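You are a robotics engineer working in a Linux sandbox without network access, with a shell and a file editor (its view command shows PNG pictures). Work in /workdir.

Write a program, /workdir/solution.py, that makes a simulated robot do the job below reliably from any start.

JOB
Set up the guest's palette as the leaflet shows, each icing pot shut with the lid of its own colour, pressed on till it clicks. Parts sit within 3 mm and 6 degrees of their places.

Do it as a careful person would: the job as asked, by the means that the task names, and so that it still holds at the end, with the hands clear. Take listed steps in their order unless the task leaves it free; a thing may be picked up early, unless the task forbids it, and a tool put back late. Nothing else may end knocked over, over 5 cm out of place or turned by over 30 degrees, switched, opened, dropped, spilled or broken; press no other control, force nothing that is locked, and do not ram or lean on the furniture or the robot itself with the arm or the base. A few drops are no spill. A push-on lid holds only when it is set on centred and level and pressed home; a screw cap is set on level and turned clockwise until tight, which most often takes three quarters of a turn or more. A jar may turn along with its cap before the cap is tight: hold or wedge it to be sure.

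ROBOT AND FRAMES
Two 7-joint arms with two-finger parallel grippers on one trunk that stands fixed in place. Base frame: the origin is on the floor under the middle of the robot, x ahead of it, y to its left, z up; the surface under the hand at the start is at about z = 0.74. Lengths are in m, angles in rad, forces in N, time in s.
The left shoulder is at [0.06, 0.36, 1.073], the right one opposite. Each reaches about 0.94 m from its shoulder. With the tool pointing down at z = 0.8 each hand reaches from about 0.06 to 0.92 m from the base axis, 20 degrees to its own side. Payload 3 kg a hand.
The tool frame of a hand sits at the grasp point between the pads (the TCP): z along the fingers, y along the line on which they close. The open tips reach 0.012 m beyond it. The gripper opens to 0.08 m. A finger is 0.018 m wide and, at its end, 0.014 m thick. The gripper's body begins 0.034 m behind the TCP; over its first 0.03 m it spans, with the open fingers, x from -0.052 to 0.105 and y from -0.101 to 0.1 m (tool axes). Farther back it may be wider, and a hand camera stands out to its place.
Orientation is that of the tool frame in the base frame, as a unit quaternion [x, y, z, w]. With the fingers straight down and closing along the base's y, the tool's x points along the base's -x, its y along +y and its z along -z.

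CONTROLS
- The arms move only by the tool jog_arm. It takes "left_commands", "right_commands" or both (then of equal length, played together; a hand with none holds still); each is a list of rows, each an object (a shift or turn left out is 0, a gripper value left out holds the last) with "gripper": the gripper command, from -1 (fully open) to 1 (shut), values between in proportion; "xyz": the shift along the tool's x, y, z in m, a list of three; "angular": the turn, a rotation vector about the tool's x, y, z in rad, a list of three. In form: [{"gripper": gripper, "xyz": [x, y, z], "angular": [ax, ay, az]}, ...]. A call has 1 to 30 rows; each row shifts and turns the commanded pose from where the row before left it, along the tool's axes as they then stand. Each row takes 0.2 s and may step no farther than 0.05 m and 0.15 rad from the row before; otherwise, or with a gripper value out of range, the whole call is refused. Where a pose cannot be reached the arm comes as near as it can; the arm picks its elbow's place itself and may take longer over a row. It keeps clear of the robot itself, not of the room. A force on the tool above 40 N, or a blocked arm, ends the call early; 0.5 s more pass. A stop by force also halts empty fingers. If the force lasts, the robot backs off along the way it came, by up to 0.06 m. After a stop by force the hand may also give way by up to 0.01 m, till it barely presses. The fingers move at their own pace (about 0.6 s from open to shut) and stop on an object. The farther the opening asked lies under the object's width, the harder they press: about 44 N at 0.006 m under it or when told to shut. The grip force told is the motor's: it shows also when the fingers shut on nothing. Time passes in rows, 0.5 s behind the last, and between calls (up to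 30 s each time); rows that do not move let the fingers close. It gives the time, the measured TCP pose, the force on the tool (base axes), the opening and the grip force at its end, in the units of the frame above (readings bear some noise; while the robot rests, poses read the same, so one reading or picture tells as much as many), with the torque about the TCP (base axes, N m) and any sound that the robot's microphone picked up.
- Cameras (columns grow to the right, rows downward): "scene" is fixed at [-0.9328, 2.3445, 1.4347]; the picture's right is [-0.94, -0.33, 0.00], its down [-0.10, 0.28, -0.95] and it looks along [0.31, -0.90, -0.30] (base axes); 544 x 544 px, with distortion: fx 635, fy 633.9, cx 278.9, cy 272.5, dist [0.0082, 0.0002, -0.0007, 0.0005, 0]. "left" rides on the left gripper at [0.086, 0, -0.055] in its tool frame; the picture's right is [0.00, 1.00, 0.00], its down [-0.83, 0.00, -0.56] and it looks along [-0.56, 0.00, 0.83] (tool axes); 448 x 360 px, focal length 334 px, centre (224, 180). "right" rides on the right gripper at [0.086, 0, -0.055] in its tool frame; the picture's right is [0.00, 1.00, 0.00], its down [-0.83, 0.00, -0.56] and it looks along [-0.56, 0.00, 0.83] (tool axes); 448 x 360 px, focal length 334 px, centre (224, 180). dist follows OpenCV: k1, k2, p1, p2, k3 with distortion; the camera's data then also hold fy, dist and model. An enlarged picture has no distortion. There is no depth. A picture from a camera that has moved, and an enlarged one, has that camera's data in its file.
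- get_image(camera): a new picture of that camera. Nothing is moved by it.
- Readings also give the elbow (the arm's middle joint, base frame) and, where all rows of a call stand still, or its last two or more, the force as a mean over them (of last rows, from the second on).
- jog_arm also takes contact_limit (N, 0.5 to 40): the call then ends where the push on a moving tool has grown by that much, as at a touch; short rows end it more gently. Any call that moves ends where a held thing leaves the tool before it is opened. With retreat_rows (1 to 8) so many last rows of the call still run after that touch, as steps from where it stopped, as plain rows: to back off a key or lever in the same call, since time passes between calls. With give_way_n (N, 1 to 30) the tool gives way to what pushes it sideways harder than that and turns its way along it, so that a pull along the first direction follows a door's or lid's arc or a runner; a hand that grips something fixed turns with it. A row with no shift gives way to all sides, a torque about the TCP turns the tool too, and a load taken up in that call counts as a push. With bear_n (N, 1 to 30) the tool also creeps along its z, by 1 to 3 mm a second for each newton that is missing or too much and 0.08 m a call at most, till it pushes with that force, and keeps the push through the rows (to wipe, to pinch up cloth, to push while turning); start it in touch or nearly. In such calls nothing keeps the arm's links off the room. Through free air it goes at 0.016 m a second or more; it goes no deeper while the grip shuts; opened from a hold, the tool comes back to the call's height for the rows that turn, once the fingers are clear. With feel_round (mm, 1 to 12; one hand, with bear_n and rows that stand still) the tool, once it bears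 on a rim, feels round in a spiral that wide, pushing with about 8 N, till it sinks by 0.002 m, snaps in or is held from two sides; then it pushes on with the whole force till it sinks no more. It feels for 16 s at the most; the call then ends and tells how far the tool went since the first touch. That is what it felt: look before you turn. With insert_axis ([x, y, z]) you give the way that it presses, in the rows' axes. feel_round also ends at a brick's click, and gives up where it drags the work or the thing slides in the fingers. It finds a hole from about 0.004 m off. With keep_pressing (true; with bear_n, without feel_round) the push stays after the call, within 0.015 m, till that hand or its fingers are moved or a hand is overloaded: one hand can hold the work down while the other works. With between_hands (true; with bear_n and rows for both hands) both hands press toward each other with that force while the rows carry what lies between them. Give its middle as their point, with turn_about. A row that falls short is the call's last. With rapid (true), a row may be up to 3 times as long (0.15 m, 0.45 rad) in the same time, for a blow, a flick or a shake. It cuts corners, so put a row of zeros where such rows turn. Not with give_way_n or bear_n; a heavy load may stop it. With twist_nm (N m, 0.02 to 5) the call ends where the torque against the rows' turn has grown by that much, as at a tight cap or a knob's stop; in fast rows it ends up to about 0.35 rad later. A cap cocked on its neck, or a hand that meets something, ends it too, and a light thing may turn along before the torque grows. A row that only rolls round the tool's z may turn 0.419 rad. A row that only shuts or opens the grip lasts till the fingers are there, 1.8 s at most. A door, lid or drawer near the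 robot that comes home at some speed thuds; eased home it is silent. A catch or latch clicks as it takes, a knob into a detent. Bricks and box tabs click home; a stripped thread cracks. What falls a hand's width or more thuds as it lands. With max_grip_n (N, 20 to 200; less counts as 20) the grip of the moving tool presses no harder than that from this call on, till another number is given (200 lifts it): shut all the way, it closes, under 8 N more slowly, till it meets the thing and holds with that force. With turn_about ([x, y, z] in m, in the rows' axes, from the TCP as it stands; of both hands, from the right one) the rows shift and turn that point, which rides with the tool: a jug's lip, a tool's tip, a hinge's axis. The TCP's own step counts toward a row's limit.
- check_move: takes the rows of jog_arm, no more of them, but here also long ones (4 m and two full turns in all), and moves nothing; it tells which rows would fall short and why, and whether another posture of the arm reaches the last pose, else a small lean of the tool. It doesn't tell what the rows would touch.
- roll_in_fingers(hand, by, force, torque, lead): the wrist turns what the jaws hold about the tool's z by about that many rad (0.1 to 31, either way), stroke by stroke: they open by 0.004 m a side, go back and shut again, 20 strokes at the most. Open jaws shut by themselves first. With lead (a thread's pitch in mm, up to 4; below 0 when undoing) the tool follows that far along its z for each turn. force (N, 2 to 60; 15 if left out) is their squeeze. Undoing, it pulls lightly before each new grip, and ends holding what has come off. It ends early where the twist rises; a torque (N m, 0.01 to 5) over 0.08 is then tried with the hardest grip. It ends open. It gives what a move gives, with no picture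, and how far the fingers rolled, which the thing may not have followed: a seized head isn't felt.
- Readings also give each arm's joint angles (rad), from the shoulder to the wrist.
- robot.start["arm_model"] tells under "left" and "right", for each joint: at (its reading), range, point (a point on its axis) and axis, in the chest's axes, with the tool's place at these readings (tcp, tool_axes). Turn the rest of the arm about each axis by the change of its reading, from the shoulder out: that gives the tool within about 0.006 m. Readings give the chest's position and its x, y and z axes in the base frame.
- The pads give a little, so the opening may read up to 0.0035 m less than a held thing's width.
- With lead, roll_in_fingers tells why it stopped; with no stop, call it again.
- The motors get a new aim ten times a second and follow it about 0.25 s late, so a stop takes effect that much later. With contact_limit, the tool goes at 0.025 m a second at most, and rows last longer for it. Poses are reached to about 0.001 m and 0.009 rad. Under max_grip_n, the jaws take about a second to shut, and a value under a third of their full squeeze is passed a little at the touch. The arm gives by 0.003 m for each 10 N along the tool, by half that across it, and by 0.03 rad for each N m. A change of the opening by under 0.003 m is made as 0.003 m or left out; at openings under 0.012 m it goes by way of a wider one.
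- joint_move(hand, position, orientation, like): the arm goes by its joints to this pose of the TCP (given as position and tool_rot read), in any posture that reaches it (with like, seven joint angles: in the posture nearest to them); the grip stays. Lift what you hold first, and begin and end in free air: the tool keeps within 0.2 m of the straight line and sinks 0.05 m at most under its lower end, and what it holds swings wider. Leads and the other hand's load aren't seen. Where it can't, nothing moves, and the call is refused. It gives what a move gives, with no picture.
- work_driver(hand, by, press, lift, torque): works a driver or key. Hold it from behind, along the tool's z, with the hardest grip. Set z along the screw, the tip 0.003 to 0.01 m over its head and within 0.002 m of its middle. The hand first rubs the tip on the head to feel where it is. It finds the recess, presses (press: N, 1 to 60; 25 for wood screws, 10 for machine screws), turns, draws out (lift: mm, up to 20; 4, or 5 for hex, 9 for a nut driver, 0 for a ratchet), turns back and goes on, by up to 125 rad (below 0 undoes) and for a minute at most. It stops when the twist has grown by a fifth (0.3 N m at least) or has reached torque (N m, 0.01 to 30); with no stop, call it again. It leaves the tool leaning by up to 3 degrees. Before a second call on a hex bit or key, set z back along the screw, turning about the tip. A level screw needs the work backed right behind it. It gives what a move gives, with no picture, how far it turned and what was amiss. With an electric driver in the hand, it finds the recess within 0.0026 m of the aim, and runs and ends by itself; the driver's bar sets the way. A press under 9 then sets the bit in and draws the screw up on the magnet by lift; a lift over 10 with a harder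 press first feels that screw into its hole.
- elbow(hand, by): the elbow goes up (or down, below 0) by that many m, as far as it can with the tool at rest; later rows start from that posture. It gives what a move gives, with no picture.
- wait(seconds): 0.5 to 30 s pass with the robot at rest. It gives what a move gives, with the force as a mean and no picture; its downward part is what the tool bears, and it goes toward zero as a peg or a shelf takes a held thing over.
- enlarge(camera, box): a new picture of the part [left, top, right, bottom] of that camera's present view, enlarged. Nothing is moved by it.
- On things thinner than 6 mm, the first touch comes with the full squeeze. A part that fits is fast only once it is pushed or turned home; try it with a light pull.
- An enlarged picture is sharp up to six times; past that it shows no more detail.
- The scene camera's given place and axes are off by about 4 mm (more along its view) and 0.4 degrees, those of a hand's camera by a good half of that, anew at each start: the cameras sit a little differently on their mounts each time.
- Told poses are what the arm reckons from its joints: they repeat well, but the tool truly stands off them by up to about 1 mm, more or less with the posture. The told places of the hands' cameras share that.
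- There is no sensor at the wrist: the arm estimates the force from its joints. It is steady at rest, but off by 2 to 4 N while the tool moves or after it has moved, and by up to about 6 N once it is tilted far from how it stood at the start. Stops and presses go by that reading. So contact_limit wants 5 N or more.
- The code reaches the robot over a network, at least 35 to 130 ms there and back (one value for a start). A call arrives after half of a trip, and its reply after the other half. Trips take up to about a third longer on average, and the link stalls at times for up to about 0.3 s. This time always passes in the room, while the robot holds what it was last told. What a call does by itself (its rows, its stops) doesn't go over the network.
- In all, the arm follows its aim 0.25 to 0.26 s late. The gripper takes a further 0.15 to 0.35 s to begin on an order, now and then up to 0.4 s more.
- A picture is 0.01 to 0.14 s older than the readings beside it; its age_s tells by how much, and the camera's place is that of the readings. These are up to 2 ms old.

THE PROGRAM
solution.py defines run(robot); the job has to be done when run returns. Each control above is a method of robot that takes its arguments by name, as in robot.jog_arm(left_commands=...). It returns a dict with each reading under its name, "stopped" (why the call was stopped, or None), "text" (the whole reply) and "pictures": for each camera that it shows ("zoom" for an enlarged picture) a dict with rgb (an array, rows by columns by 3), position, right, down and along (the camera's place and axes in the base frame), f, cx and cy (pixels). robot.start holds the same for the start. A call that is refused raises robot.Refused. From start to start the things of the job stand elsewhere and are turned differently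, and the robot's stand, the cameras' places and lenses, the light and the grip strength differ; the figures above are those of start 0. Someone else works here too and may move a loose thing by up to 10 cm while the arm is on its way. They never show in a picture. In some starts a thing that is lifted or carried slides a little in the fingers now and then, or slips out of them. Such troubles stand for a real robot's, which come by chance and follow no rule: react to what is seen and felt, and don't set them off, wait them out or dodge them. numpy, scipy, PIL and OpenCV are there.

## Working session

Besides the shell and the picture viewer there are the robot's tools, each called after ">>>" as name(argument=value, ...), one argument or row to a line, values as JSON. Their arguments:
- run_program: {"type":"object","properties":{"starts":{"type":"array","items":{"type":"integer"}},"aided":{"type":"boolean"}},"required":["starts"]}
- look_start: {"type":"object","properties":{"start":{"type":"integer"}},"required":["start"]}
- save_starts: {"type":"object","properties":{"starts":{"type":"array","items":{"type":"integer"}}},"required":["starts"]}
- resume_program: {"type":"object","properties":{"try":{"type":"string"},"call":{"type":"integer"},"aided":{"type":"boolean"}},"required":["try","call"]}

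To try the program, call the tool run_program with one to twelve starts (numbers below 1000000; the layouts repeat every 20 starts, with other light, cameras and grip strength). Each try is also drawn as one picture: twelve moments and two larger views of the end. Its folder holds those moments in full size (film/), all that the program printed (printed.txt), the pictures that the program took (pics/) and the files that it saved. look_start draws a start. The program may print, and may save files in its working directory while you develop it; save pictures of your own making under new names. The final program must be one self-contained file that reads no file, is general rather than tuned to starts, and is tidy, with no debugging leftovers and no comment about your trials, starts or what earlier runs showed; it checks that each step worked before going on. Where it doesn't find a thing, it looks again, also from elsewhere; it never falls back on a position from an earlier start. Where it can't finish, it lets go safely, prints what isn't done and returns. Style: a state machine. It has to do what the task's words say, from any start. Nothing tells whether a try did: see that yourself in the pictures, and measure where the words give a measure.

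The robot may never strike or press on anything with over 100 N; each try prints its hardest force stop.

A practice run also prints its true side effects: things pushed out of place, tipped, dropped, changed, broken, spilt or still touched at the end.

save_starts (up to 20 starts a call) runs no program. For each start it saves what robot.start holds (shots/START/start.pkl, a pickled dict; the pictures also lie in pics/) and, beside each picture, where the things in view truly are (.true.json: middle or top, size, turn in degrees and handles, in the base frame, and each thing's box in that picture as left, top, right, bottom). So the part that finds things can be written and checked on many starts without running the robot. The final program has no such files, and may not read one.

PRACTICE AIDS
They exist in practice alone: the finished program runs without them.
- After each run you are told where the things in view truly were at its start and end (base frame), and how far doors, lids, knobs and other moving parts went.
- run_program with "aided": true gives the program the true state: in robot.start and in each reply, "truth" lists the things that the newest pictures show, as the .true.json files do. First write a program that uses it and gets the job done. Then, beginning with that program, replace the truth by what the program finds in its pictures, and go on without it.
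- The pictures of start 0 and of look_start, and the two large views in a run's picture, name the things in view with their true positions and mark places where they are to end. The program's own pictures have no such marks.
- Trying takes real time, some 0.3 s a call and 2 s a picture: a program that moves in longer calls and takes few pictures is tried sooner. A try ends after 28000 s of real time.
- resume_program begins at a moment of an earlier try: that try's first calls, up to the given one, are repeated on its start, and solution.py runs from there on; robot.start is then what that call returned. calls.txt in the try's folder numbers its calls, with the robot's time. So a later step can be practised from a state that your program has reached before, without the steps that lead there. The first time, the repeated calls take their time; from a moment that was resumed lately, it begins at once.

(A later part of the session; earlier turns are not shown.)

```bash
cd /workdir && cat src/g_job.py
```

```text
# ---------------------------------------------------------------- the job

class State(enum.Enum):
    FIND_PALETTE = enum.auto()
    SURVEY = enum.auto()
    NEXT_PART = enum.auto()
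    SEARCH = enum.auto()
    PLAN = enum.auto()
    APPROACH = enum.auto()
    GRASP = enum.auto()
    CARRY = enum.auto()
    FOLLOW_PALETTE = enum.auto()
    AIM = enum.auto()
    INSERT = enum.auto()
    PRESS = enum.auto()
    MISSED = enum.auto()
    RELEASE = enum.auto()
    VERIFY = enum.auto()
    LOST = enum.auto()
    FINAL_CHECK = enum.auto()
    GIVE_UP = enum.auto()
    WITHDRAW = enum.auto()
    END = enum.auto()


class Stuck(Exception):
    """The robot can't go on."""


class Job:
    """The state machine. Each state is the method of its name, and returns the next state."""

    MOST_VISITS = 24        # of one state, for one part
    HOVER = 60 * MM
    TOUCH = 7
    # Offsets in mm to aim at after each miss, first along the camera's view, in which it judges worst.
    PROBES = ((0, 0), (2, 0), (-2, 0), (0, 2), (0, -2), (4, 0), (-4, 0), (3, 3), (-3, -3), (3, -3), (-3, 3))
    # Where to look for a part that isn't near its last place, from the middle of the mat.
    STATIONS = ((0, 0), (0, 0.3), (0, -0.3), (-0.18, 0.15), (-0.18, -0.15), (0.2, 0.25), (0.2, -0.25), (0, 0.55), (0, -0.55))

    def __init__(self, robot):
        self.robot = robot
        self.hands = [Hand(robot, "left"), Hand(robot, "right")]
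        self.scene = Scene()
        self.hand, self.part, self.chosen = self.hands[0], None, None
        self.target = self.likeness = None
        self.misses = collections.Counter()
        self.visits = collections.Counter()
        self.fitted = set()         # the parts that went home in the fingers: lids with a click, brushes turned right

    def run(self):
        state = State.FIND_PALETTE
        while state is not State.END:
            self.visits[state, self.part] += 1
            if self.visits[state, self.part] > self.MOST_VISITS:
                print(f"Too many tries at {state.name} for the {self.part}.")
                state = State.GIVE_UP
            try:
                state = getattr(self, state.name.lower())()
            except (Stuck, self.robot.Refused) as trouble:
                print(trouble)
                state = State.END if state in (State.GIVE_UP, State.WITHDRAW) else State.GIVE_UP
        missing = [str(part) for part in self.scene.parts.values() if not part.seated]
        print("Not done: " + ", ".join(missing) + "." if missing else "The palette is set up.")

    # ------------------------------------------------------------ moving about

    def fly(self, hand, pose):
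        """Goes to the pose by way of the safe height."""
        up, over = (hand.within_reach(Pose([*each.p[:2], max(each.p[2], SAFE_HEIGHT)], each.R))
                    for each in (hand.aim, pose))
        opening = None if hand.load else FULL_OPENING
        if length(over.p - up.p) < 0.1 and abs(hand.twist(over) - hand.twist(up)) < 1 and not hand.is_wound_up():
            return hand.move(up, over, pose, opening=opening)
        hand.move(up, opening=opening)
        if hand.pose.p[2] < SAFE_HEIGHT - 0.05 or not hand.swing_to(over):
            return False
        return length(pose.p - over.p) < MM or hand.move(pose)

    def travel(self, pose, opening=None):
        """Goes to the pose on a low way round what is known to stand on the table."""
        hand = self.hand
        return hand.move(*route(self.scene, hand, pose, opening or hand.opening), opening=opening) and hand.arrived()

    def use(self, hand):
        """Makes this hand the working one, and puts the other out of its way."""
        self.hand = hand
        for other in self.hands:
            if other is not hand and length(other.pose.p - other.rest.p) > 0.02:
                if not any(self.fly(other, other.rest) for _ in range(3)):
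                    raise Stuck(f"The {other.side} arm can't get out of the way.")

    def look_from(self, hand, places, slant):
        """Views from high camera places, as far as the hand reaches them."""
        views = []
        for place in places:
            self.fly(hand, hand.within_reach(hand.camera_at(np.array([*place, SAFE_HEIGHT + 0.1]), 0.0, slant)))
            views.append(hand.look())
        return views

    def look_round(self, place, distance):
        """Views of a place from three sides, by the hand that is better placed for it."""
        self.use(min(self.hands, key=lambda hand: abs(length((hand.shoulder - place)[:2]) - 0.48)
                     - 0.08 * (hand is self.hand)))
        hand, views, slant = self.hand, [], 0.45
        for twist in np.array([1.7, 0.0, -1.7]) * (1 if hand.twist(hand.aim) > 0 else -1):
            yaw = hand.heading(Pose(place)) + twist - hand.sign * np.pi / 4
            back = turn_z(yaw) @ [-np.sin(slant), 0.0, np.cos(slant)]
            pose = hand.within_reach(hand.camera_at(place + distance * back, yaw, slant))
            while clearances(self.scene, [pose], FULL_OPENING)[0] < 25 * MM:
                pose = hand.within_reach(pose.shifted(UP * 0.02))
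            if pose.p[2] > 1.02 or hand.is_wound_up() or not self.travel(pose, FULL_OPENING):
                self.fly(hand, pose)
            views.append(hand.look())
        return views

    # ------------------------------------------------------------ getting to know the table

    def find_palette(self):
        views = []
        for y, x in itertools.product((0.05, -0.2, 0.35, -0.5), (0.5, 0.7)):
            self.use(self.hands[0 if y > 0 else 1])
            views += self.look_from(self.hand, [(x, y)], 0.1)
            pose = spot_palette(self.scene.palette, views)
            if pose:
                self.scene.set_palette(pose)
                return State.SURVEY
        raise Stuck("The palette is nowhere to be seen.")

    def survey(self):
        """Calibrates both cameras on the palette, and finds the parts and the obstacles."""
        scene, overview, points = self.scene, [], []
        stereo = np.array([(0, 0), (0.045, 0), (-0.02, 0.04), (-0.025, -0.035)])
        for hand in self.hands:
            self.use(hand)
            middle, side = scene.palette.pose.p[:2], np.array([1, hand.sign])
            near = self.look_from(hand, middle + side * [(-0.1, 0.1), (-0.07, 0.24)], 0.1)
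            stations = [((0.06, 0.17), 0.55)] + [((-0.08, 0.38), 0.4)] * (hand.side == "right")
            groups = [self.look_from(hand, middle + side * place + stereo, slant) for place, slant in stations]
            if not self.calibrate(hand, near):
                return State.FIND_PALETTE
            overview += near + [view for group in groups for view in group[1:3]]
            points += [raised_points(group) for group in groups]
        for part in scene.parts.values():
            part.pose = spot_standing(part, scene.floor(part), overview, [])
        scene.note_block()
        scene.set_clutter(np.vstack(points))
        return State.NEXT_PART

    def calibrate(self, hand, far_views):
        """Finds how the camera sits on the hand, from views of the palette at several yaws."""
        palette, views = self.scene.palette, []
        station = np.array([*palette.pose.p[:2], 0.905])
        station += 0.03 * unit((hand.shoulder - station) * [1, 1, 0])
        for twist in (1.9, 0.65, -0.65, -1.9):
            yaw = hand.heading(Pose(station)) + hand.sign * (twist - np.pi / 4)
            pose = hand.within_reach(Pose(station, tool_axes(yaw, 0.15)))
            if hand.move(pose) if views else self.fly(hand, pose):
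                views.append(hand.look())
        hand.mount, views = hand.told_mount, views + far_views
        pose = fit(palette, palette.pose, views, (0.02, 0.02, 0, 0, 0, 0.1), np.array([7, 4, 2, 1, 1]) * MM,
                   self.scene.occluders(palette), mount_spread=[3 * MM] * 3 + [0.005] * 3)
        self.scene.set_palette(pose)
        return all(support(palette, pose, [view], slack=1.5 * MM)[0] > 0.5 for view in views[:5])

    def track_palette(self, *views):
        """Refits the palette near its known pose; tells whether it is there."""
        palette, columns = self.scene.palette, self.scene.occluders(self.scene.palette)
        steps = np.arange(-6, 7, 1.5) * MM
        pose = search(palette, palette.pose, views, grid(steps, steps, [0], [0], [0], [-0.03, 0, 0.03]), 2 * MM, columns)
        pose = fit(palette, pose, views, (5 * MM, 5 * MM, 0, 0, 0, 0.03), (3 * MM, 1.5 * MM, MM), columns)
        share, count = support(palette, pose, views, columns)
        if share < 0.45 or count < 25:
            return False
        self.scene.set_palette(pose)
        return True

    def refind_palette(self, views):
        """Finds the palette in the views even if it has been moved; tells whether it is there."""
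        if self.track_palette(*views):
            return True
        pose = spot_palette(self.scene.palette, views, self.scene.part_columns())
        if pose:
            self.scene.set_palette(pose)
        return bool(pose)

    def inspect(self, pose, reach):
        """Finds the part standing near the pose, under the hand; turns the hand for a second view if need be."""
        scene, part, hand = self.scene, self.part, self.hand
        views, home = [hand.look()], hand.aim

        def check(views):
            return check_standing(part, pose.p[:2], pose.p[2], views, scene.occluders(part), reach)[0]

        found = None if part.kind == "brush" else check(views)
        for angle in () if found else (1.0, -1.0, 0.6, -0.6):
            aside = home.swung(angle, pose.p)
            way = hand.line(home, aside, 0.02, 0.12)
            if hand.reaches(aside) and clearances(scene, way, hand.opening, part).min() > 10 * MM:
                hand.move(aside)
                views.append(hand.look())
                hand.move(home)
                break
        return found or check(views) or check(views[1:]), views

    def accept(self, pose):
        """Counts the part as done if, seen in that pose, it is in its seat as it should be."""
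        part, mark = self.part, UP * 20 * MM
        needs_fitting = part.kind == "lid" or isinstance(part, FlatBrush)
        if (length(pose.apply(mark) - self.scene.seat(part).apply(mark)) > 3 * MM or pose.lean > 0.1
                or needs_fitting and part not in self.fitted):
            return False
        self.scene.set_seated(part, True)
        print(f"The {part} is in place.")
        return True

    # ------------------------------------------------------------ choosing and finding a part

    def next_part(self):
        self.part = next((part for part in self.scene.parts.values() if not part.seated), None)
        if not self.part:
            return State.FINAL_CHECK
        return State.PLAN if self.part.pose else State.SEARCH

    def search(self):
        """Looks for the part, standing or fallen, round its last place and else all over the table."""
        scene, part = self.scene, self.part
        places = [np.r_[part.pose.p[:2], TABLE]] if part.pose else []
        for place in places + [scene.mat + [x, y, 0] for x, y in self.STATIONS]:
            views = self.look_round(place, 0.45)
            self.refind_palette(views)
            self.refind_neighbours(place, views)
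            part.pose = self.pick_out(place, views)
            if part.pose:
                scene.note_block()
                scene.forget_clutter(part)
                return State.NEXT_PART if self.accept(part.pose) else State.PLAN
        raise Stuck(f"The {part} is nowhere to be seen.")

    def refind_neighbours(self, place, views):
        """Follows the parts that stand near the place, in case they have been pushed."""
        scene = self.scene
        for each in scene.parts.values():
            if each is not self.part and each.pose and not each.seated and length(each.pose.p - place) < 0.15:
                pose, columns = each.pose, scene.occluders(each)
                found = check_standing(each, pose.p[:2], pose.p[2], views, columns, 14 * MM)[0]
                found = found or spot_standing(each, scene.floor(each), views, columns)
                each.pose = Pose(found.p, found.R @ turn_z(pose.yaw - found.yaw)) if found else pose

    def pick_out(self, place, views):
        """Looks closely at all that resembles the part in the views, the nearest first; gives its pose or None."""
        scene, part = self.scene, self.part
        columns = scene.part_columns(part)
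        standing = spot_standing(part, scene.floor(part), views, scene.occluders(part))
        if standing and part.kind == "brush":
            return standing
        hearts = [standing.apply(UP * part.heart)] if standing else []
        for heart in sorted(lumps(part, views, place, columns), key=lambda heart: length(heart - place)):
            pose, weight = pose_near(part, heart, views, columns)
            if weight > 1.2:
                hearts.append(pose.apply(UP * part.heart))
        for heart in sorted(hearts, key=lambda heart: length(heart - place) + 0.3 * scene.in_clutter(heart)):
            part.pose = Pose(heart - UP * part.heart)
            pose = identify(part, heart, self.look_round(heart, 0.26), columns, scene.levels(part))
            if pose:
                return pose
        return None

    def plan(self):
        """Chooses hand and grip: to the seat if the part stands and a hand reaches both, else aside at first."""
        scene, part = self.scene, self.part
        for aside in (False, True) if scene.stands(part) else (True,):
            plans = [plan for hand in self.hands for plan in plans_for(scene, hand, part, aside)]
            for plan in sorted(plans, key=lambda plan: plan.cost):
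                hand = plan.hand
                self.use(hand)
                if hand.is_wound_up():
                    self.fly(hand, Pose([*scene.mat[:2], SAFE_HEIGHT], tool_axes(0)))
                pick, place = (pose @ plan.grip.hold.inverse() for pose in (plan.pick, plan.place))
                over_pick, over_place = (pose.shifted(UP * self.HOVER) for pose in (pick, place))
                if hand.can_follow([over_pick, pick, over_pick, over_place, place]):
                    self.chosen = plan
                    return State.APPROACH
        print(f"No hand has a clear way to take the {part}.")
        return State.SEARCH

    # ------------------------------------------------------------ taking it

    def approach(self):
        """Goes over the part and finds its exact place."""
        scene, part, plan, hand = self.scene, self.part, self.chosen, self.hand
        if not self.travel((plan.pick @ plan.grip.hold.inverse()).shifted(UP * self.HOVER), plan.grip.opening):
            hand.failures[part] += 1
            self.fly(hand, hand.rest)
            return State.PLAN
        if not scene.stands(part):
            views, columns = [hand.look()], scene.part_columns(part)
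            plan.pick = fit(part, plan.pick, views, (MM, MM, MM, 0.01, 0.01, 0), (3 * MM, *CLOSE_WINDOWS), columns)
            share, count = support(part, plan.pick, views, columns)
            return State.GRASP if share > 0.4 or count < 12 else State.SEARCH
        pose, _ = self.inspect(part.pose, 14 * MM)
        if not pose:
            return State.SEARCH
        if self.accept(pose):
            return State.NEXT_PART
        moved = length(pose.p - part.pose.p)
        part.pose = pose @ Pose(R=turn_z(part.pose.yaw - pose.yaw))
        plan.pick = Pose(upright(part, part.pose).p, plan.pick.R)
        return State.GRASP if moved < 5 * MM else State.PLAN

    def grasp(self):
        part, plan, hand, grip = self.part, self.chosen, self.hand, self.chosen.grip
        stood = self.scene.stands(part)
        grasp = hand.aim_for(plan.pick @ grip.hold.inverse())
        above = min(plan.pick.apply(part.points())[:, 2].max() - grasp.p[2] + 20 * MM, self.HOVER)
        if hand.move(grasp.shifted(UP * self.HOVER), grasp.shifted(UP * above), step=0.03):
            hand.move(grasp, contact_limit=self.TOUCH)
        if length(hand.pose.p - grasp.p) > 3.5 * MM:
            print(f"The fingers didn't get round the {part}.")
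            hand.failures[part] += 1
            hand.rise(self.HOVER, step=0.02)
            return State.SEARCH
        hand.set_opening(0.0, max_grip_n=part.squeeze)
        if not hand.holds(grip.width):
            print(f"The {part} is not between the fingers as it should be.")
            edgewise = isinstance(part, FlatBrush) and stood and hand.opening > grip.width
            hand.set_opening(grip.opening + 4 * MM)
            hand.rise(self.HOVER, step=0.02)
            if edgewise:
                part.pose = part.pose @ Pose(R=turn_z(np.pi / 3))
            return State.PLAN if edgewise else State.SEARCH
        part.pose = Pose((hand.pose.inverse() @ plan.pick).p * [1, 0, 1], grip.hold.R)
        part.holder, hand.load = hand, part
        self.fitted.discard(part)
        if part.kind != "brush":
            self.note_hold(stood)
        hand.rise(36 * MM if part.kind == "brush" and stood else 20 * MM, step=0.02)
        return State.CARRY

    def note_hold(self, stands):
        """Measures how the part, not yet lifted, sits in the shut fingers, and keeps its looks."""
        part, columns, view = self.part, self.scene.occluders(self.part), self.hand.look()
        if stands:
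            part.pose = fit(part, part.pose, [view], (MM, 0.5 * MM, 0, 0, 0, 0), (3 * MM, *CLOSE_WINDOWS), columns)
        self.likeness = Likeness(part, view, columns)

    def track_load(self, view):
        """Finds how the part lies in the fingers by now; tells whether it has slid much."""
        part, before = self.part, self.part.pose
        if part.kind != "brush":
            part.pose = self.likeness.hold_in(view)
        elif tilt_of(part.pose) < 0.7:
            pose = search(part, part.pose, [view], grid([0], [0], [0], [0], np.arange(-30, 31) * 0.01, [0]), MM)
            pose = fit(part, pose, [view], (0, 0, 0, 0.005, 0.02, 0), CLOSE_WINDOWS)
            if support(part, pose, [view])[0] > 0.6:
                part.pose = pose
        return length(part.pose.p - before.p) > 4 * MM or (before.inverse() @ part.pose).lean > 0.06

    def lost(self):
        """The part has slipped out of the fingers: backs away to look for it."""
        part, hand = self.part, self.hand
        part.pose, part.holder, hand.load, hand.slipped = Pose([*hand.pose.p[:2], TABLE]), None, None, False
        print(f"The {part} has slipped out of the fingers.")
        hand.rise(self.HOVER, step=0.02)
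        return State.SEARCH

    # ------------------------------------------------------------ setting it in

    def goal(self):
        """Where the held part's foot is to go, and the height at which it first meets something there."""
        if self.chosen.aside and self.part.kind != "brush":
            return self.chosen.place.p, self.chosen.place.p[2]
        return self.scene.seat(self.part).p, self.scene.seat_top(self.part)

    def tool_over(self, place, height):
        return Pose([*place[:2], height], self.chosen.place.R) @ self.part.pose.inverse()

    def height_left(self):
        return (self.hand.pose @ self.part.pose).p[2] - self.target[2]

    def carry(self):
        """Takes the part over its seat or, if it can't be set in as it is held, over a free spot."""
        scene, part, plan, hand = self.scene, self.part, self.chosen, self.hand
        if hand.is_empty():
            return State.LOST
        for plan.aside in (True,) if plan.aside else (False, True):
            places = places_for(scene, hand, part, part.pose, plan.grip.width, plan.aside)
            if places:
                _, plan.place = min(places, key=lambda way: way[0] + 30 * length(way[1].p - plan.place.p)
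                                    + 3 * length(turn_vector(way[1].R @ plan.place.R.T)))
                place, top = self.goal()
                over = self.tool_over(place, top + (25 if part.kind == "brush" else 40) * MM)
                return State.AIM if self.travel(over) else State.CARRY
        raise Stuck(f"There is no clear way to set the {part} down.")

    def follow_palette(self):
        """The palette isn't where it was: looks for it from higher up."""
        hand, views = self.hand, []
        for shift in ([0, 0, 0.08], [0, 0.06, 0.04], [0, -0.12, 0], [-0.08, 0.06, 0.06]):
            hand.move(hand.within_reach(hand.aim.shifted(shift)), step=0.03)
            views.append(hand.look())
            if hand.is_empty() or self.refind_palette(views):
                return State.CARRY
        raise Stuck("The palette is nowhere to be seen.")

    def aim(self):
        """Brings the part's foot just over its goal, judging both from the same picture."""
        scene, part, plan, hand = self.scene, self.part, self.chosen, self.hand
        view = hand.look()
        if self.track_load(view):
            return State.CARRY
        if not self.track_palette(view) and not plan.aside:
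            return State.FOLLOW_PALETTE
        self.target, top = self.goal()
        if part.kind == "lid" and not plan.aside:
            pot = scene.parts["pot", part.colour]
            pose, _ = check_standing(pot, pot.pose.p[:2], pot.pose.p[2], [view], scene.occluders(pot), 2 * MM)
            if pose:
                self.target = self.target + pose.p - pot.pose.p
        probe = self.PROBES[self.misses[part] % len(self.PROBES)]
        self.target = self.target + turn_z(plan.place.yaw) @ [*probe, 0.0] * MM
        for clearance in (6 * MM, 2.5 * MM):
            aim = hand.aim_for(self.tool_over(self.target, top + clearance))
            level = Pose([*aim.p[:2], max(aim.p[2], hand.aim.p[2])], aim.R)
            if not hand.move(level, aim, step=0.015, contact_limit=self.TOUCH):
                return State.MISSED
        return State.PRESS if part.kind == "lid" and not plan.aside else State.INSERT

    def insert(self):
        hand, aside = self.hand, self.chosen.aside and self.part.kind != "brush"
        hand.rise(-self.height_left() - (3 if aside else 0.3) * MM, step=0.0025, contact_limit=self.TOUCH)
        depth = self.goal()[1] - self.target[2]
        if hand.is_empty() or self.height_left() > max(0.4 * depth, 4 * MM):
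            return State.MISSED
        if self.part.kind == "brush" and not self.chosen.aside:
            self.fitted.add(self.part)
        return State.RELEASE

    def press(self):
        """Eases the lid on in small steps, in which it centres the pot, and presses till it clicks."""
        part, hand = self.part, self.hand
        hand.heard, unloaded = "", hand.force[2]
        for _ in range(20):
            entering = self.height_left() > 4 * MM
            if hand.is_empty() or hand.force[2] - unloaded > (8 if entering else 30):
                break
            if self.height_left() < -5 * MM:
                print(f"The {part} meets no pot.")
                self.scene.set_seated(self.scene.parts["pot", part.colour], False)
                self.chosen.aside = True
                break
            hand.rise(-1.5 * MM if entering else -2.5 * MM)
            if "snap" in hand.heard or "click" in hand.heard:
                self.fitted.add(part)
                return State.RELEASE
        return State.MISSED

    def missed(self):
        """The part didn't go in: backs off for another aim or, after several, to take it anew."""
        part, plan, hand = self.part, self.chosen, self.hand
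        if hand.is_empty():
            return State.LOST
        early = (hand.pose @ part.pose).p[2] - self.goal()[1]
        if part.kind == "brush" and 2.5 * MM < early < 20 * MM:
            part.pose = part.pose @ Pose(-UP * early)
        self.misses[part] += 1
        plan.aside |= part.kind != "brush" and self.misses[part] >= 5
        hand.move(hand.pose.shifted(UP * (15 * MM + max(0, -early))), step=0.01)
        return State.CARRY

    def release(self):
        part, plan, hand = self.part, self.chosen, self.hand
        hand.set_opening(release_for(part, plan.grip.width))
        part.pose, part.holder, hand.load = Pose([*self.target[:2], self.goal()[0][2]], plan.place.R), None, None
        hand.move(Pose([*hand.aim.p[:2], hand.pose.p[2] + self.HOVER], hand.aim.R), step=0.02)
        hand.slipped, self.misses[part] = False, 0
        if not plan.aside:
            return State.VERIFY
        if part.pose.lean > 1:
            return State.SEARCH
        if part.kind != "brush":
            part.pose = Pose([*part.pose.p[:2], TABLE])
        elif plan.grip.width > part.width:
            part.pose = part.pose @ Pose(R=turn_z(np.pi / 2))
        return State.NEXT_PART

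    def verify(self):
        pose, views = self.inspect(self.part.pose, 4 * MM)
        if self.track_palette(*views) and pose and self.accept(pose):
            return State.NEXT_PART
        print(f"The {self.part} is not seen in its place.")
        return State.SEARCH

    # ------------------------------------------------------------ ending

    def final_check(self):
        """Looks the palette over; a part that doesn't show in its seat is looked for anew."""
        scene = self.scene
        views = self.look_round(scene.palette.pose.p, 0.33)
        self.refind_palette(views)
        for part in scene.parts.values():
            seat = scene.seat(part).p
            if part.kind != "pot" and not self.visits[State.FINAL_CHECK, part]:
                if not check_standing(part, seat[:2], seat[2], views, scene.occluders(part), 2 * MM)[0]:
                    print(f"The {part} is no longer seen in its place.")
                    self.visits[State.FINAL_CHECK, part] += 1
                    scene.set_seated(part, False)
                    self.part = part
                    return State.SEARCH
        return State.WITHDRAW

    def give_up(self):
        """Sets down what is held, gently, on a free spot if there is one."""
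        hand = self.hand
        if hand.load and not hand.is_empty():
            part = hand.load
            for spot in free_spots(self.scene, part):
                over = Pose([*spot.p[:2], hand.aim.p[2]], hand.aim.R)
                if hand.reaches(over) and self.travel(over):
                    break
            lowest = (hand.pose @ part.pose).apply(part.points())[:, 2].min()
            hand.rise(TABLE - lowest - 2 * MM, step=0.005, contact_limit=self.TOUCH)
            hand.set_opening(release_for(part, hand.opening))
            hand.rise(self.HOVER, step=0.02)
        hand.load = None
        return State.WITHDRAW

    def withdraw(self):
        self.use(None)
        return State.END


def run(robot):
    Job(robot).run()
```

```bash
cd /workdir && cat src/b_vision.py
```

```text
# ---------------------------------------------------------------- shapes
# A shape lists the edges that show from an eye, in its own frame, as tuples of:
# points, their tangents, directions that lead out of the material, the material.

NEAR, FAR = 1, -1


def rim(eye, centre, radius, height, half, material, outward=(1, 0), count=40):
    """The near or far half of a circle round z; outward leads out of the material, by radius and by height."""
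    angle = np.linspace(0, 2 * np.pi, count, endpoint=False)
    radial = np.c_[np.cos(angle), np.sin(angle), np.zeros(count)]
    points = np.r_[centre, height] + radius * radial
    keep = half * np.sum(radial * (eye - points), 1) >= 0
    return points[keep], np.cross(UP, radial[keep]), outward[0] * radial[keep] + outward[1] * UP, material


def flanks(eye, centre, low, high, material, sign=1):
    """Both silhouette lines of a cone between low and high, each a (radius, height)."""
    toward = eye[:2] - centre
    share = np.linspace(0.1, 0.9, max(2, int((high[1] - low[1]) / (3 * MM))))[:, None]
    radius, height = ((1 - share) * low + share * np.array(high)).T
    slope = (high[0] - low[0]) / (high[1] - low[1])
    cosine = (low[0] + slope * (eye[2] - low[1])) / (length(toward) + 1e-9)
    if abs(cosine) > 0.9:
        return np.zeros((0, 3)), np.zeros((0, 3)), np.zeros((0, 3)), material
    angle = np.arctan2(toward[1], toward[0]) + np.repeat([1, -1], len(share)) * np.arccos(cosine)
    radial = np.c_[np.cos(angle), np.sin(angle), np.zeros(len(angle))]
    points = np.r_[centre, 0.0] + np.tile(radius, 2)[:, None] * radial + np.tile(height, 2)[:, None] * UP
    return points, UP + slope * radial, sign * radial, material


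def closed_curve(knots_mm, spacing):
    """Points and tangents of the smooth level curve through the knots."""
    knots = np.array(knots_mm + knots_mm[:1]) * MM
    run = np.r_[0, np.cumsum(length(np.diff(knots, axis=0)))]
    spline = CubicSpline(run, np.c_[knots, np.full(len(knots), BOARD)], bc_type="periodic")
    at = np.arange(0, run[-1], spacing)
    return spline(at), unit(spline(at, 1))


class Thing:
    """Something on the table. Its origin is under its middle; if held, its pose is in the tool frame."""

    kind = colour = None
    radius = girth = height = 0.0       # girth is the radius of its main body
    heart = 0.0                         # the height of the middle of what shows its colour
    sunk = 0.0                          # how much of it is hidden where it stands at first
    width = grip_at = squeeze = 0.0     # how it is gripped: the opening, the height on it and the force
    other_grips = ()    # in mm: where it may be gripped if it has fallen (height, width)
    steady = 0.0        # it rights itself if it is let go leaning so far
    ends_at = ()        # in mm: its bottom (radius, height, -1) and its top (radius, height, 1)
    sides_at = ()       # in mm: its flanks ((radius, height), (radius, height))

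    def __init__(self, colour=None, pose=None):
        self.colour, self.pose = colour, pose
        self.holder, self.seated = None, False

    def __str__(self):
        return f"{self.colour} {self.kind}"

    def ring(self, eye, radius_mm, height_mm, half, outward):
        return rim(eye, np.zeros(2), radius_mm * MM, height_mm * MM, half, self.colour, outward,
                   40 if radius_mm > 10 else 20)

    def edges(self, eye, standing):
        return ([self.ring(eye, r, z, -end * np.sign(eye[2] - z * MM), (1, end)) for r, z, end in self.ends_at]
                + [flanks(eye, np.zeros(2), *np.array(side) * MM, self.colour) for side in self.sides_at])

    def facing(self, pose, view, height):
        """The pixel of the point of its side, at that height, that faces the camera."""
        eye = pose.inverse().apply(view.camera.p)
        return view.project(pose.apply([self.girth * unit(eye * [1, 1, 0]) + UP * height]))

    def is_reversed(self, pose, views):
        """Whether its top is where the pose has its bottom, as far as its edges can't tell."""
        return False

    def reversed(self, pose):
        return pose.nudged(np.array([0, 0, 0, 0, np.pi, 0]), UP * self.heart)

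    def points(self):
        """Points all over it, in its own frame."""
        angles = np.linspace(0, 2 * np.pi, 12, endpoint=False)
        ring = self.girth * np.c_[np.cos(angles), np.sin(angles), np.zeros(12)]
        return np.vstack([ring + UP * z for z in np.linspace(0, self.height, 5)] + [np.zeros((1, 3))])

    def columns(self):
        """Upright cylinders (x, y, radius, bottom, top) that stand in for the thing."""
        pose = self.holder.pose @ self.pose if self.holder else self.pose
        if pose.lean < 0.2:
            x, y, _ = pose.apply(UP * self.height / 2)
            return [(x, y, self.radius, pose.p[2], pose.p[2] + self.height)]
        middles = pose.apply(np.linspace(0.15, 0.85, 8)[:, None] * UP * self.height)
        return [(x, y, self.radius, z - self.radius, z + self.radius) for x, y, z in middles]


class Pot(Thing):
    kind, radius, girth, height, heart = "pot", 20 * MM, 20 * MM, 34 * MM, 16 * MM
    width, grip_at, squeeze = 39.3 * MM, 29 * MM, 25
    other_grips, steady = ((22, 39.3), (14, 39.3)), 0.5
    ends_at = ((19.5, 0.5, -1),)
    sides_at = (((19.8, 2), (19.8, 20)),)

    def edges(self, eye, standing):
        """Seen from steeply above, the glossy wall mirrors the table, and only the icing shows its colour."""
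        icing = [self.ring(eye, 18.6, 34, NEAR, (1, 0)), self.ring(eye, 18.5, 30.5, FAR, (1, 0))]
        wall = [self.ring(eye, 20, 27, NEAR, (0, 1)), *super().edges(eye, standing)]
        aside = length(eye[:2])
        return icing * int(eye[2] - self.height > 0.3 * aside) + wall * int(aside > 0.55 * eye[2])


class Lid(Thing):
    kind, radius, girth, height, heart = "lid", 23 * MM, 23 * MM, 11 * MM, 5.5 * MM
    width, grip_at, squeeze = 45.6 * MM, 6.3 * MM, 40
    other_grips, steady = ((5.5, 45.6),), 0.5
    ends_at = ((23, 0, -1), (22.5, 11, 1))
    sides_at = (((23, 0), (23, 10)),)

    def is_reversed(self, pose, views):
        return pose.lean > np.pi / 2


class Shaker(Thing):
    kind, radius, girth, height, heart = "shaker", 15.5 * MM, 15.2 * MM, 60 * MM, 30 * MM
    width, grip_at, squeeze = 30.4 * MM, 52 * MM, 25
    other_grips, steady = ((50, 30.4), (36, 29.6), (22, 29.6)), 0.2
    ends_at = ((15, 0, -1), (15.4, 60, 1))
    sides_at = (((15, 2), (15, 46)), ((15.5, 48), (15.5, 59)))

    def edges(self, eye, standing):
        """Having no hue of its own, it is known by any kind of edge."""
        top = [self.ring(eye, 15.4, 60, NEAR, (1, 0))] * int(eye[2] > self.height + 0.3 * length(eye[:2]))
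        return [(*edge[:3], None) for edge in super().edges(eye, standing) + top]

    def is_reversed(self, pose, views):
        """Sprinkles show through its body, but not through its cap."""
        if abs(pose.R[2, 2]) > 0.85:
            return pose.lean > np.pi / 2
        foot, cap = (np.median([sample(view.speckle(), self.facing(pose, view, height + shift))
                                for view in views for shift in (-MM, 0, MM)]) for height in (7 * MM, 53 * MM))
        return cap > foot


class Brush(Thing):
    kind, sunk = "brush", 29 * MM

    def edges(self, eye, standing):
        """In the fingers, the foot tells its lean. Standing, it shows its handle, but no colour from above."""
        if self.holder:
            return [self.ring(eye, 0.72 * self.girth / MM, 0.3, NEAR, (1, 0))]
        edges = super().edges(eye, standing) + [self.ring(eye, *self.sides_at[-1][1], NEAR, (0, 1))]
        if not standing:
            return edges
        edges.append(self.ring(eye, self.girth / MM, self.sunk / MM, NEAR, (1, 0)))
        lowest = self.sunk if length(eye[:2]) > 0.3 * (eye[2] - self.sunk) else self.height
        return [(*[column[edge[0][:, 2] >= lowest] for column in edge[:3]], edge[3]) for edge in edges]

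    def is_reversed(self, pose, views):
        tufts = [each.apply([UP * (self.height - 11 * MM)]) for each in (pose, self.reversed(pose))]
        here, there = (np.median([sample(view.unlike("bristle"), view.project(tuft)) for view in views])
                       for tuft in tufts)
        return there < here


class FlatBrush(Brush):
    """Its blade lies along its x."""

    radius, girth, height, heart = 10 * MM, 7.3 * MM, 125 * MM, 42 * MM
    width, grip_at, squeeze = 8.2 * MM, 98 * MM, 30
    other_grips = ((70, 13.6), (58, 13.6), (46, 13.6))
    ends_at = ((5.5, 0.3, -1),)
    sides_at = (((7.0, 4), (7.0, 66)), ((7.0, 66), (4.6, 84)))


class RoundBrush(Brush):
    radius, girth, height, heart = 6 * MM, 5.9 * MM, 138 * MM, 49 * MM
    width, grip_at, squeeze = 7.7 * MM, 109 * MM, 30
    other_grips = ((109, 7.7), (74, 11.0), (60, 11.0), (46, 11.0))
    ends_at = ((4.4, 0.3, -1),)
    sides_at = (((5.6, 4), (5.6, 72)), ((5.6, 72), (4.1, 98)))


class Palette(Thing):
    kind, radius = "palette", 150 * MM
    border = [np.vstack(pair) for pair in zip(closed_curve(OUTLINE, 7 * MM), closed_curve(THUMB_HOLE, 7 * MM))]

    def __init__(self):
        super().__init__("wooden")
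        self.filled = set()
        free = cv2.fillPoly(np.ones((501, 501), np.uint8), [np.rint(OUTLINE).astype(np.int32) + 250], 0)
        self.outside = cv2.distanceTransform(free, cv2.DIST_L2, 5)

    def edges(self, eye, standing):
        points, tangents = self.border
        outward = np.cross(tangents, UP)
        clean = np.sum(outward * (eye - points), 1) < 0
        edges = [(points[clean], tangents[clean], outward[clean], "wood")]
        for colour, well in WELLS.items():
            x, y, outer, top = np.array(well) * MM
            middle = np.array([x, y])
            edges.append(rim(eye, middle, outer, BOARD, NEAR, "wood", (-1, 0), 28))
            edges.append(flanks(eye, middle, (outer, BOARD), (outer, top), "wood", -1))
            if colour not in self.filled:
                edges.append(rim(eye, middle, outer, top, FAR, "wood", (-1, 0), 28))
        return edges

    def well(self, colour):
        """The middle of a well's floor, with the palette's axes."""
        return self.pose @ Pose([WELLS[colour][0] * MM, WELLS[colour][1] * MM, BOARD])

    def columns(self):
        return [(*self.well(colour).p[:2], well[2] * MM, TABLE, TABLE + well[3] * MM)
                for colour, well in WELLS.items()]

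    def gap(self, points):
        """How far the points lie outside the palette's outline, seen from above."""
        return sample(self.outside, self.pose.inverse().apply(points)[..., :2] / MM + 250) * MM


def make_part(kind, colour):
    brush = FlatBrush if colour == "red" else RoundBrush
    return {"pot": Pot, "lid": Lid, "shaker": Shaker, "brush": brush}[kind](colour)


# ---------------------------------------------------------------- pictures

def camera_pose(picture):
    axes = np.array([picture["right"], picture["down"], picture["along"]], float).T
    return Pose(picture["position"], Rotation.from_matrix(axes).as_matrix())


def sample(image, pixels):
    return ndimage.map_coordinates(image, [pixels[..., 1], pixels[..., 0]], order=1, mode="nearest")


def white_of(rgb):
    """The colour of the bright, nearly grey things in a picture."""
    pixels = rgb[::4, ::4].reshape(-1, 3) + 1.0
    value = pixels.mean(1)
    grey = (pixels.min(1) > 0.8 * pixels.max(1)) & (value > 0.6 * np.percentile(value, 90))
    return np.median(pixels[grey], 0) if grey.sum() > 100 else np.full(3, np.percentile(value, 80))


class View:
    """A picture of a hand camera, with the state of the hand that took it."""

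    def __init__(self, picture, hand, white=None):
        self.hand, self.opening = hand, hand.opening
        self.tool = camera_pose(picture) @ hand.told_mount.inverse()
        self.f, self.middle = picture["f"], np.array([picture["cx"], picture["cy"]]) - 0.5
        self.rgb = np.asarray(picture["rgb"])
        self.size = np.array(self.rgb.shape[1::-1])
        self.white = white_of(self.rgb) if white is None else white
        balanced = np.clip(self.rgb / self.white * 0.75, 0, 1).astype(np.float32)
        lab = cv2.cvtColor(cv2.GaussianBlur(balanced, (0, 0), 0.6), cv2.COLOR_RGB2Lab)
        self.light = lab[..., 0]
        self.tint = (lab[..., 1] + 1j * lab[..., 2]) * 86 / (np.maximum(self.light, 15) + 16)
        self.maps = {}

    @property
    def camera(self):
        return self.tool @ self.hand.mount

    def unlike(self, material):
        """How unlike the material each pixel looks: about 0 on it and 1 on something else."""
        if material not in self.maps:
            if material is None:
                self.maps[material] = 2 * np.log(self.light + 3) + 1j * np.abs(self.tint) / 20
            else:
                hue, chroma = TINTS[material]
                ratio = self.tint * np.exp(-1j * np.radians(hue)) / chroma
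                excess = ratio.real - 1
                self.maps[material] = np.hypot(np.where(excess > 0, 0.5, 1) * excess, 1.6 * ratio.imag)
        return self.maps[material]

    def speckle(self):
        """How much the lightness varies round each pixel, in the direction in which it varies least."""
        light = np.log(self.light + 10)
        fine = light - cv2.GaussianBlur(light, (0, 0), 1.5)
        down, right = np.gradient(fine)
        a, b, c = (cv2.GaussianBlur(product, (0, 0), 1.5) for product in (down * down, down * right, right * right))
        return np.sqrt(np.maximum((a + c) / 2 - np.hypot((a - c) / 2, b), 0))

    def patches(self, colour):
        """Which pixels look like a part of that colour; the white shaker is known by its sprinkles."""
        if colour == "black":
            return (self.light < 32) & (np.abs(self.tint) < 15)
        if colour == "white":
            speckle = self.speckle()
            return (self.light > 40) & (np.abs(self.tint) < 12) & (speckle > 3.3 * np.median(speckle))
        return self.unlike(colour) < 0.45

    def grain(self, blur):
        """How the lightness and the tint change down the picture, evened out, and how strongly in all."""
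        channels = np.dstack([np.log(self.light + 5), self.tint.real / 100, self.tint.imag / 100])
        slopes = np.gradient(cv2.GaussianBlur(channels, (0, 0), sigmaX=1.3, sigmaY=0.6), axis=0)
        slopes /= np.hypot(length(slopes), 0.03)[..., None]
        return cv2.GaussianBlur(np.dstack([slopes, 1.5 * length(slopes) ** 2]).astype(np.float32), (0, 0), blur)

    def pixels(self, in_camera):
        return self.middle + self.f * in_camera[..., :2] / np.maximum(in_camera[..., 2:], 0.01)

    def project(self, points):
        return self.pixels(self.camera.inverse().apply(points))

    def on_level(self, pixels, z):
        """Where the rays through the pixels meet the level z."""
        camera, flat = self.camera, (np.asarray(pixels, float) - self.middle) / self.f
        rays = np.concatenate([flat, np.ones_like(flat[..., :1])], -1) @ camera.R.T
        return camera.p + rays * (z - camera.p[2]) / np.minimum(rays[..., 2:], -0.05)

    def from_above(self, image, corner, cell, shape, z):
        """The image laid on the level z, as a map whose rows go along x, and where it is seen."""
        points = grid(*[corner[i] + cell * np.arange(shape[i]) for i in (0, 1)], [z])
        pixels = self.project(points).astype(np.float32).reshape(*shape, 2)
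        laid = cv2.remap(image.astype(np.float32), pixels[..., 0], pixels[..., 1], cv2.INTER_LINEAR)
        return laid, self.shows(points).reshape(shape)

    def shows(self, points, columns=()):
        """Which points are in the picture, and hidden neither by the fingers nor by the columns."""
        pixels = self.project(points)
        seen = np.all((pixels > 2) & (pixels < self.size - 3), 1)
        eye, local = self.hand.mount.p, self.tool.inverse().apply(points)
        for x in (11 * MM, -11 * MM):
            share = (x - eye[0]) / np.minimum(local[:, 0] - eye[0], -1e-6)
            _, y, z = (eye + share[:, None] * (local - eye)).T
            beside = np.abs(y) - self.opening / 2
            seen &= ~((share < 1) & (z < 14 * MM) & (beside > -1.5 * MM) & (beside < 22 * MM - 0.4 * z))
        rays = self.camera.p - points
        for x, y, radius, bottom, top in columns:
            ends = np.clip((np.array([bottom, top]) - points[:, 2:]) / np.maximum(rays[:, 2:], 1e-6), 0, 1)
            offset = np.array([x, y]) - points[:, :2]
            nearest = np.sum(offset * rays[:, :2], 1) / (np.sum(rays[:, :2] ** 2, 1) + 1e-12)
            nearest = np.clip(nearest, ends[:, 0], ends[:, 1])
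            seen &= (ends[:, 0] == ends[:, 1]) | (length(offset - nearest[:, None] * rays[:, :2]) > radius)
        return seen


# ---------------------------------------------------------------- fitting shapes to pictures

class Outline:
    """The edges of a thing that one view should show."""

    def __init__(self, thing, pose, view, columns):
        self.view = view
        self.tool = Pose() if thing.holder else view.tool       # in the frame of the thing's pose
        self.in_camera = in_camera = (self.tool @ view.hand.mount).inverse() @ pose
        edges = thing.edges(in_camera.inverse().p, pose.lean < 0.3)
        self.material = edges[0][3]
        points, tangents, outward = (np.vstack([edge[i] for edge in edges]) for i in range(3))
        placed = view.camera @ in_camera
        seen = view.shows(placed.apply(points + outward * MM), columns) & view.shows(placed.apply(points), columns)
        self.points, tangents, outward = points[seen], tangents[seen], outward[seen]
        self.at = view.pixels(in_camera.apply(self.points))
        along = view.pixels(in_camera.apply(self.points + tangents * MM)) - self.at
        out = view.pixels(in_camera.apply(self.points + outward * MM)) - self.at
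        self.normals = unit(np.c_[along[:, 1], -along[:, 0]])
        self.normals *= np.sign(np.sum(self.normals * out, 1))[:, None]
        self.scale = view.f / max(np.median(in_camera.apply(self.points)[:, 2]), 0.05) if seen.any() else 0.0

    def contrast(self, pixels, step):
        """How clearly the material ends at each of the pixels, from 0 to 1."""
        image = self.view.unlike(self.material)
        inner, outer = (sample(image, pixels + side * step * self.normals) for side in (-1, 1))
        if self.material is None:
            return np.clip(np.abs(outer - inner) / 0.5, 0, 1)
        return np.clip((outer - inner) / 0.5, 0, 1) * np.clip(2 - inner / 0.4, 0, 1)

    def find(self, window):
        """The nearest good edge along each normal: its pixel, and whether there is one."""
        reach = window * self.scale + 1.5
        steps = np.arange(-reach - 3, reach + 3.01, 0.5)
        profile = sample(self.view.unlike(self.material), self.at[:, None] + self.normals[:, None] * steps[:, None])
        rise = ndimage.gaussian_filter1d(profile, 2.0, axis=1, order=1)
        if self.material is None:
            rise, inside = np.abs(rise), 1
        else:
            inside = np.clip(2.2 - np.roll(profile, 5, 1) / 0.4, 0, 1)
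        merit = np.minimum(rise, 0.1 + 0.2 * rise) * inside
        peak = (rise >= np.roll(rise, 1, 1)) & (rise > np.roll(rise, -1, 1)) & (np.abs(steps) <= reach)
        merit = merit * peak * np.exp(-0.5 * (steps / reach) ** 2)
        row, best = np.arange(len(rise)), np.clip(merit.argmax(1), 1, len(steps) - 2)
        before, top, after = (rise[row, best + i] for i in (-1, 0, 1))
        offset = steps[best] + 0.25 * (before - after) / np.minimum(before - 2 * top + after, -1e-9)
        found = merit[row, best] > 0.02
        return self.at + self.normals * np.where(found, offset, 0)[:, None], found


def outlines(thing, pose, views, columns):
    return [line for line in (Outline(thing, pose, view, columns) for view in views) if len(line.points) >= 8]


def rate_changes(thing, pose, views, changes, step, columns):
    """For each change of the pose, how much the views speak for it. The changes lie a step apart."""
    pivot, scores = UP * thing.grip_at, -1e-3 * length(changes)
    for line in outlines(thing, pose, views, columns):
        points = (line.points - pivot) @ turn(-changes[:, 3:]) + pivot + changes[:, None, :3]
        pixels = line.view.pixels(line.in_camera.apply(points))
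        scores += np.sum(line.contrast(pixels, max(1.5, 0.7 * step * line.scale)) - 0.4, 1)
    return scores


def search(thing, pose, views, changes, step, columns=()):
    """The best of the poses that differ from the given one by one of the changes."""
    return pose.nudged(changes[rate_changes(thing, pose, views, changes, step, columns).argmax()], UP * thing.grip_at)


def fit(thing, pose, views, spread, windows, columns=(), mount_spread=None):
    """Refines a pose, which may change by about the spread, with edges looked for in shrinking windows.

    With a mount_spread, the mount of the camera that took the views is refined along with it.
    """
    start, pivot = pose, UP * thing.grip_at
    hand = views[0].hand
    mount, calibrating = hand.mount, mount_spread is not None
    spread = np.r_[spread, mount_spread] if calibrating else np.array(spread)
    change, free = np.zeros(len(spread)), np.flatnonzero(spread)

    def misses(change, measured):
        moved, errors = start.nudged(change[:6], pivot), []
        for line, pixels, found in measured:
            on_tool = mount.nudged(change[6:]) if calibrating else line.view.hand.mount
            at = line.view.pixels(((line.tool @ on_tool).inverse() @ moved).apply(line.points))
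            errors.append(np.sum((at - pixels) * line.normals, 1)[found] / (0.5 + 0.15 * MM * line.scale))
        return np.concatenate(errors)

    for window in windows:
        measured = [(line, *line.find(window)) for line in outlines(thing, pose, views, columns)]
        if sum(found.sum() for _, _, found in measured) < 6:
            break
        for _ in range(3):
            errors = misses(change, measured)
            slopes = np.array([misses(change + 1e-5 * np.eye(len(change))[i], measured) - errors for i in free]).T
            slopes *= 1e5
            weights = 1 / (1 + (errors / max(0.7 * window / MM, 0.7)) ** 2) ** 2
            change[free] -= np.linalg.solve(slopes.T @ (slopes * weights[:, None]) + np.diag(spread[free] ** -2.0),
                                            slopes.T @ (weights * errors) + change[free] / spread[free] ** 2)
        pose = start.nudged(change[:6], pivot)
        if calibrating:
            hand.mount = mount.nudged(change[6:])
    return pose


def support(thing, pose, views, columns=(), slack=0.8 * MM):
    """The share of a thing's edges that the views show where the pose puts them, and how many were tried."""
    hits = [np.zeros(0, bool)]
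    for line in outlines(thing, pose, views, columns):
        pixels, found = line.find(slack)
        hits.append(found & (length(pixels - line.at) < slack * line.scale + 0.7))
    hits = np.concatenate(hits)
    return hits.sum() / max(len(hits), 1), len(hits)


class Likeness:
    """How a part looked in the fingers when it was gripped, to tell later how it has slid."""

    def __init__(self, part, view, columns):
        self.view, self.hold, self.pivot = view, part.pose, UP * part.grip_at
        camera, margin = part.pose.inverse() @ view.hand.mount, 0.7 * MM
        pixels = grid(np.arange(0, view.size[0], round(part.girth / (2.5 * MM))), np.arange(view.size[1]))
        rays = np.c_[(pixels - view.middle) / view.f, np.ones(len(pixels))] @ camera.R.T
        flat = np.sum(rays[:, :2] ** 2, 1)
        nearest = -rays[:, :2] @ camera.p[:2] / flat
        room = ((part.girth + margin) ** 2 - length(camera.p[:2] + nearest[:, None] * rays[:, :2]) ** 2) / flat
        ends = (np.array([part.sunk - margin, part.height + margin]) - camera.p[2]) / (rays[:, 2:] + 1e-9)
        enter = np.maximum(nearest - np.sqrt(np.abs(room)), ends.min(1))
        points = camera.p + enter[:, None] * rays
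        seen = (room > 0) & (enter < np.minimum(nearest + np.sqrt(np.abs(room)), ends.max(1)))
        seen &= (np.abs(points[:, 1]) < 0.85 * part.girth) & view.shows((view.tool @ part.pose).apply(points), columns)
        self.points, self.pixels = points[seen], pixels[seen]

    def match(self, view, changes, blur):
        """For each change of the hold, how well the view agrees with it, up to 1."""
        def described(view, pixels):
            grain = cv2.remap(view.grain(blur), pixels.astype(np.float32), None, cv2.INTER_LINEAR)
            return unit((grain - grain.mean(1, keepdims=True)).reshape(len(pixels), -1))

        points = (self.points - self.pivot) @ turn(-changes[:, 3:]) + self.pivot + changes[:, None, :3]
        pixels = view.pixels((view.hand.mount.inverse() @ self.hold).apply(points))
        return described(view, pixels) @ described(self.view, self.pixels[None])[0]

    def hold_in(self, view):
        """The part's hold in the view."""
        if len(self.points) < 100:
            return self.hold
        changes = grid([0], [0], np.arange(-24, 9) * MM, [0], np.arange(-16, 17) * 0.025, [0])
        best = changes[np.argmax(self.match(view, changes, 2.0))]
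        for step, blur in ((MM, 1.5), (0.5 * MM, 1.0), (0.2 * MM, 0.6)):
            steps = np.arange(-3, 4) * step
            changes = best + grid(steps, [0], steps, [0], steps * 15, [0])
            scores = self.match(view, changes, blur) - 0.015 * np.abs(changes[:, 0]) / MM
            best = changes[scores.argmax()]
        kept = self.match(view, np.zeros((1, 6)), 0.6)[0]
        return self.hold.nudged(best, self.pivot) if scores.max() > kept + 0.08 else self.hold
```

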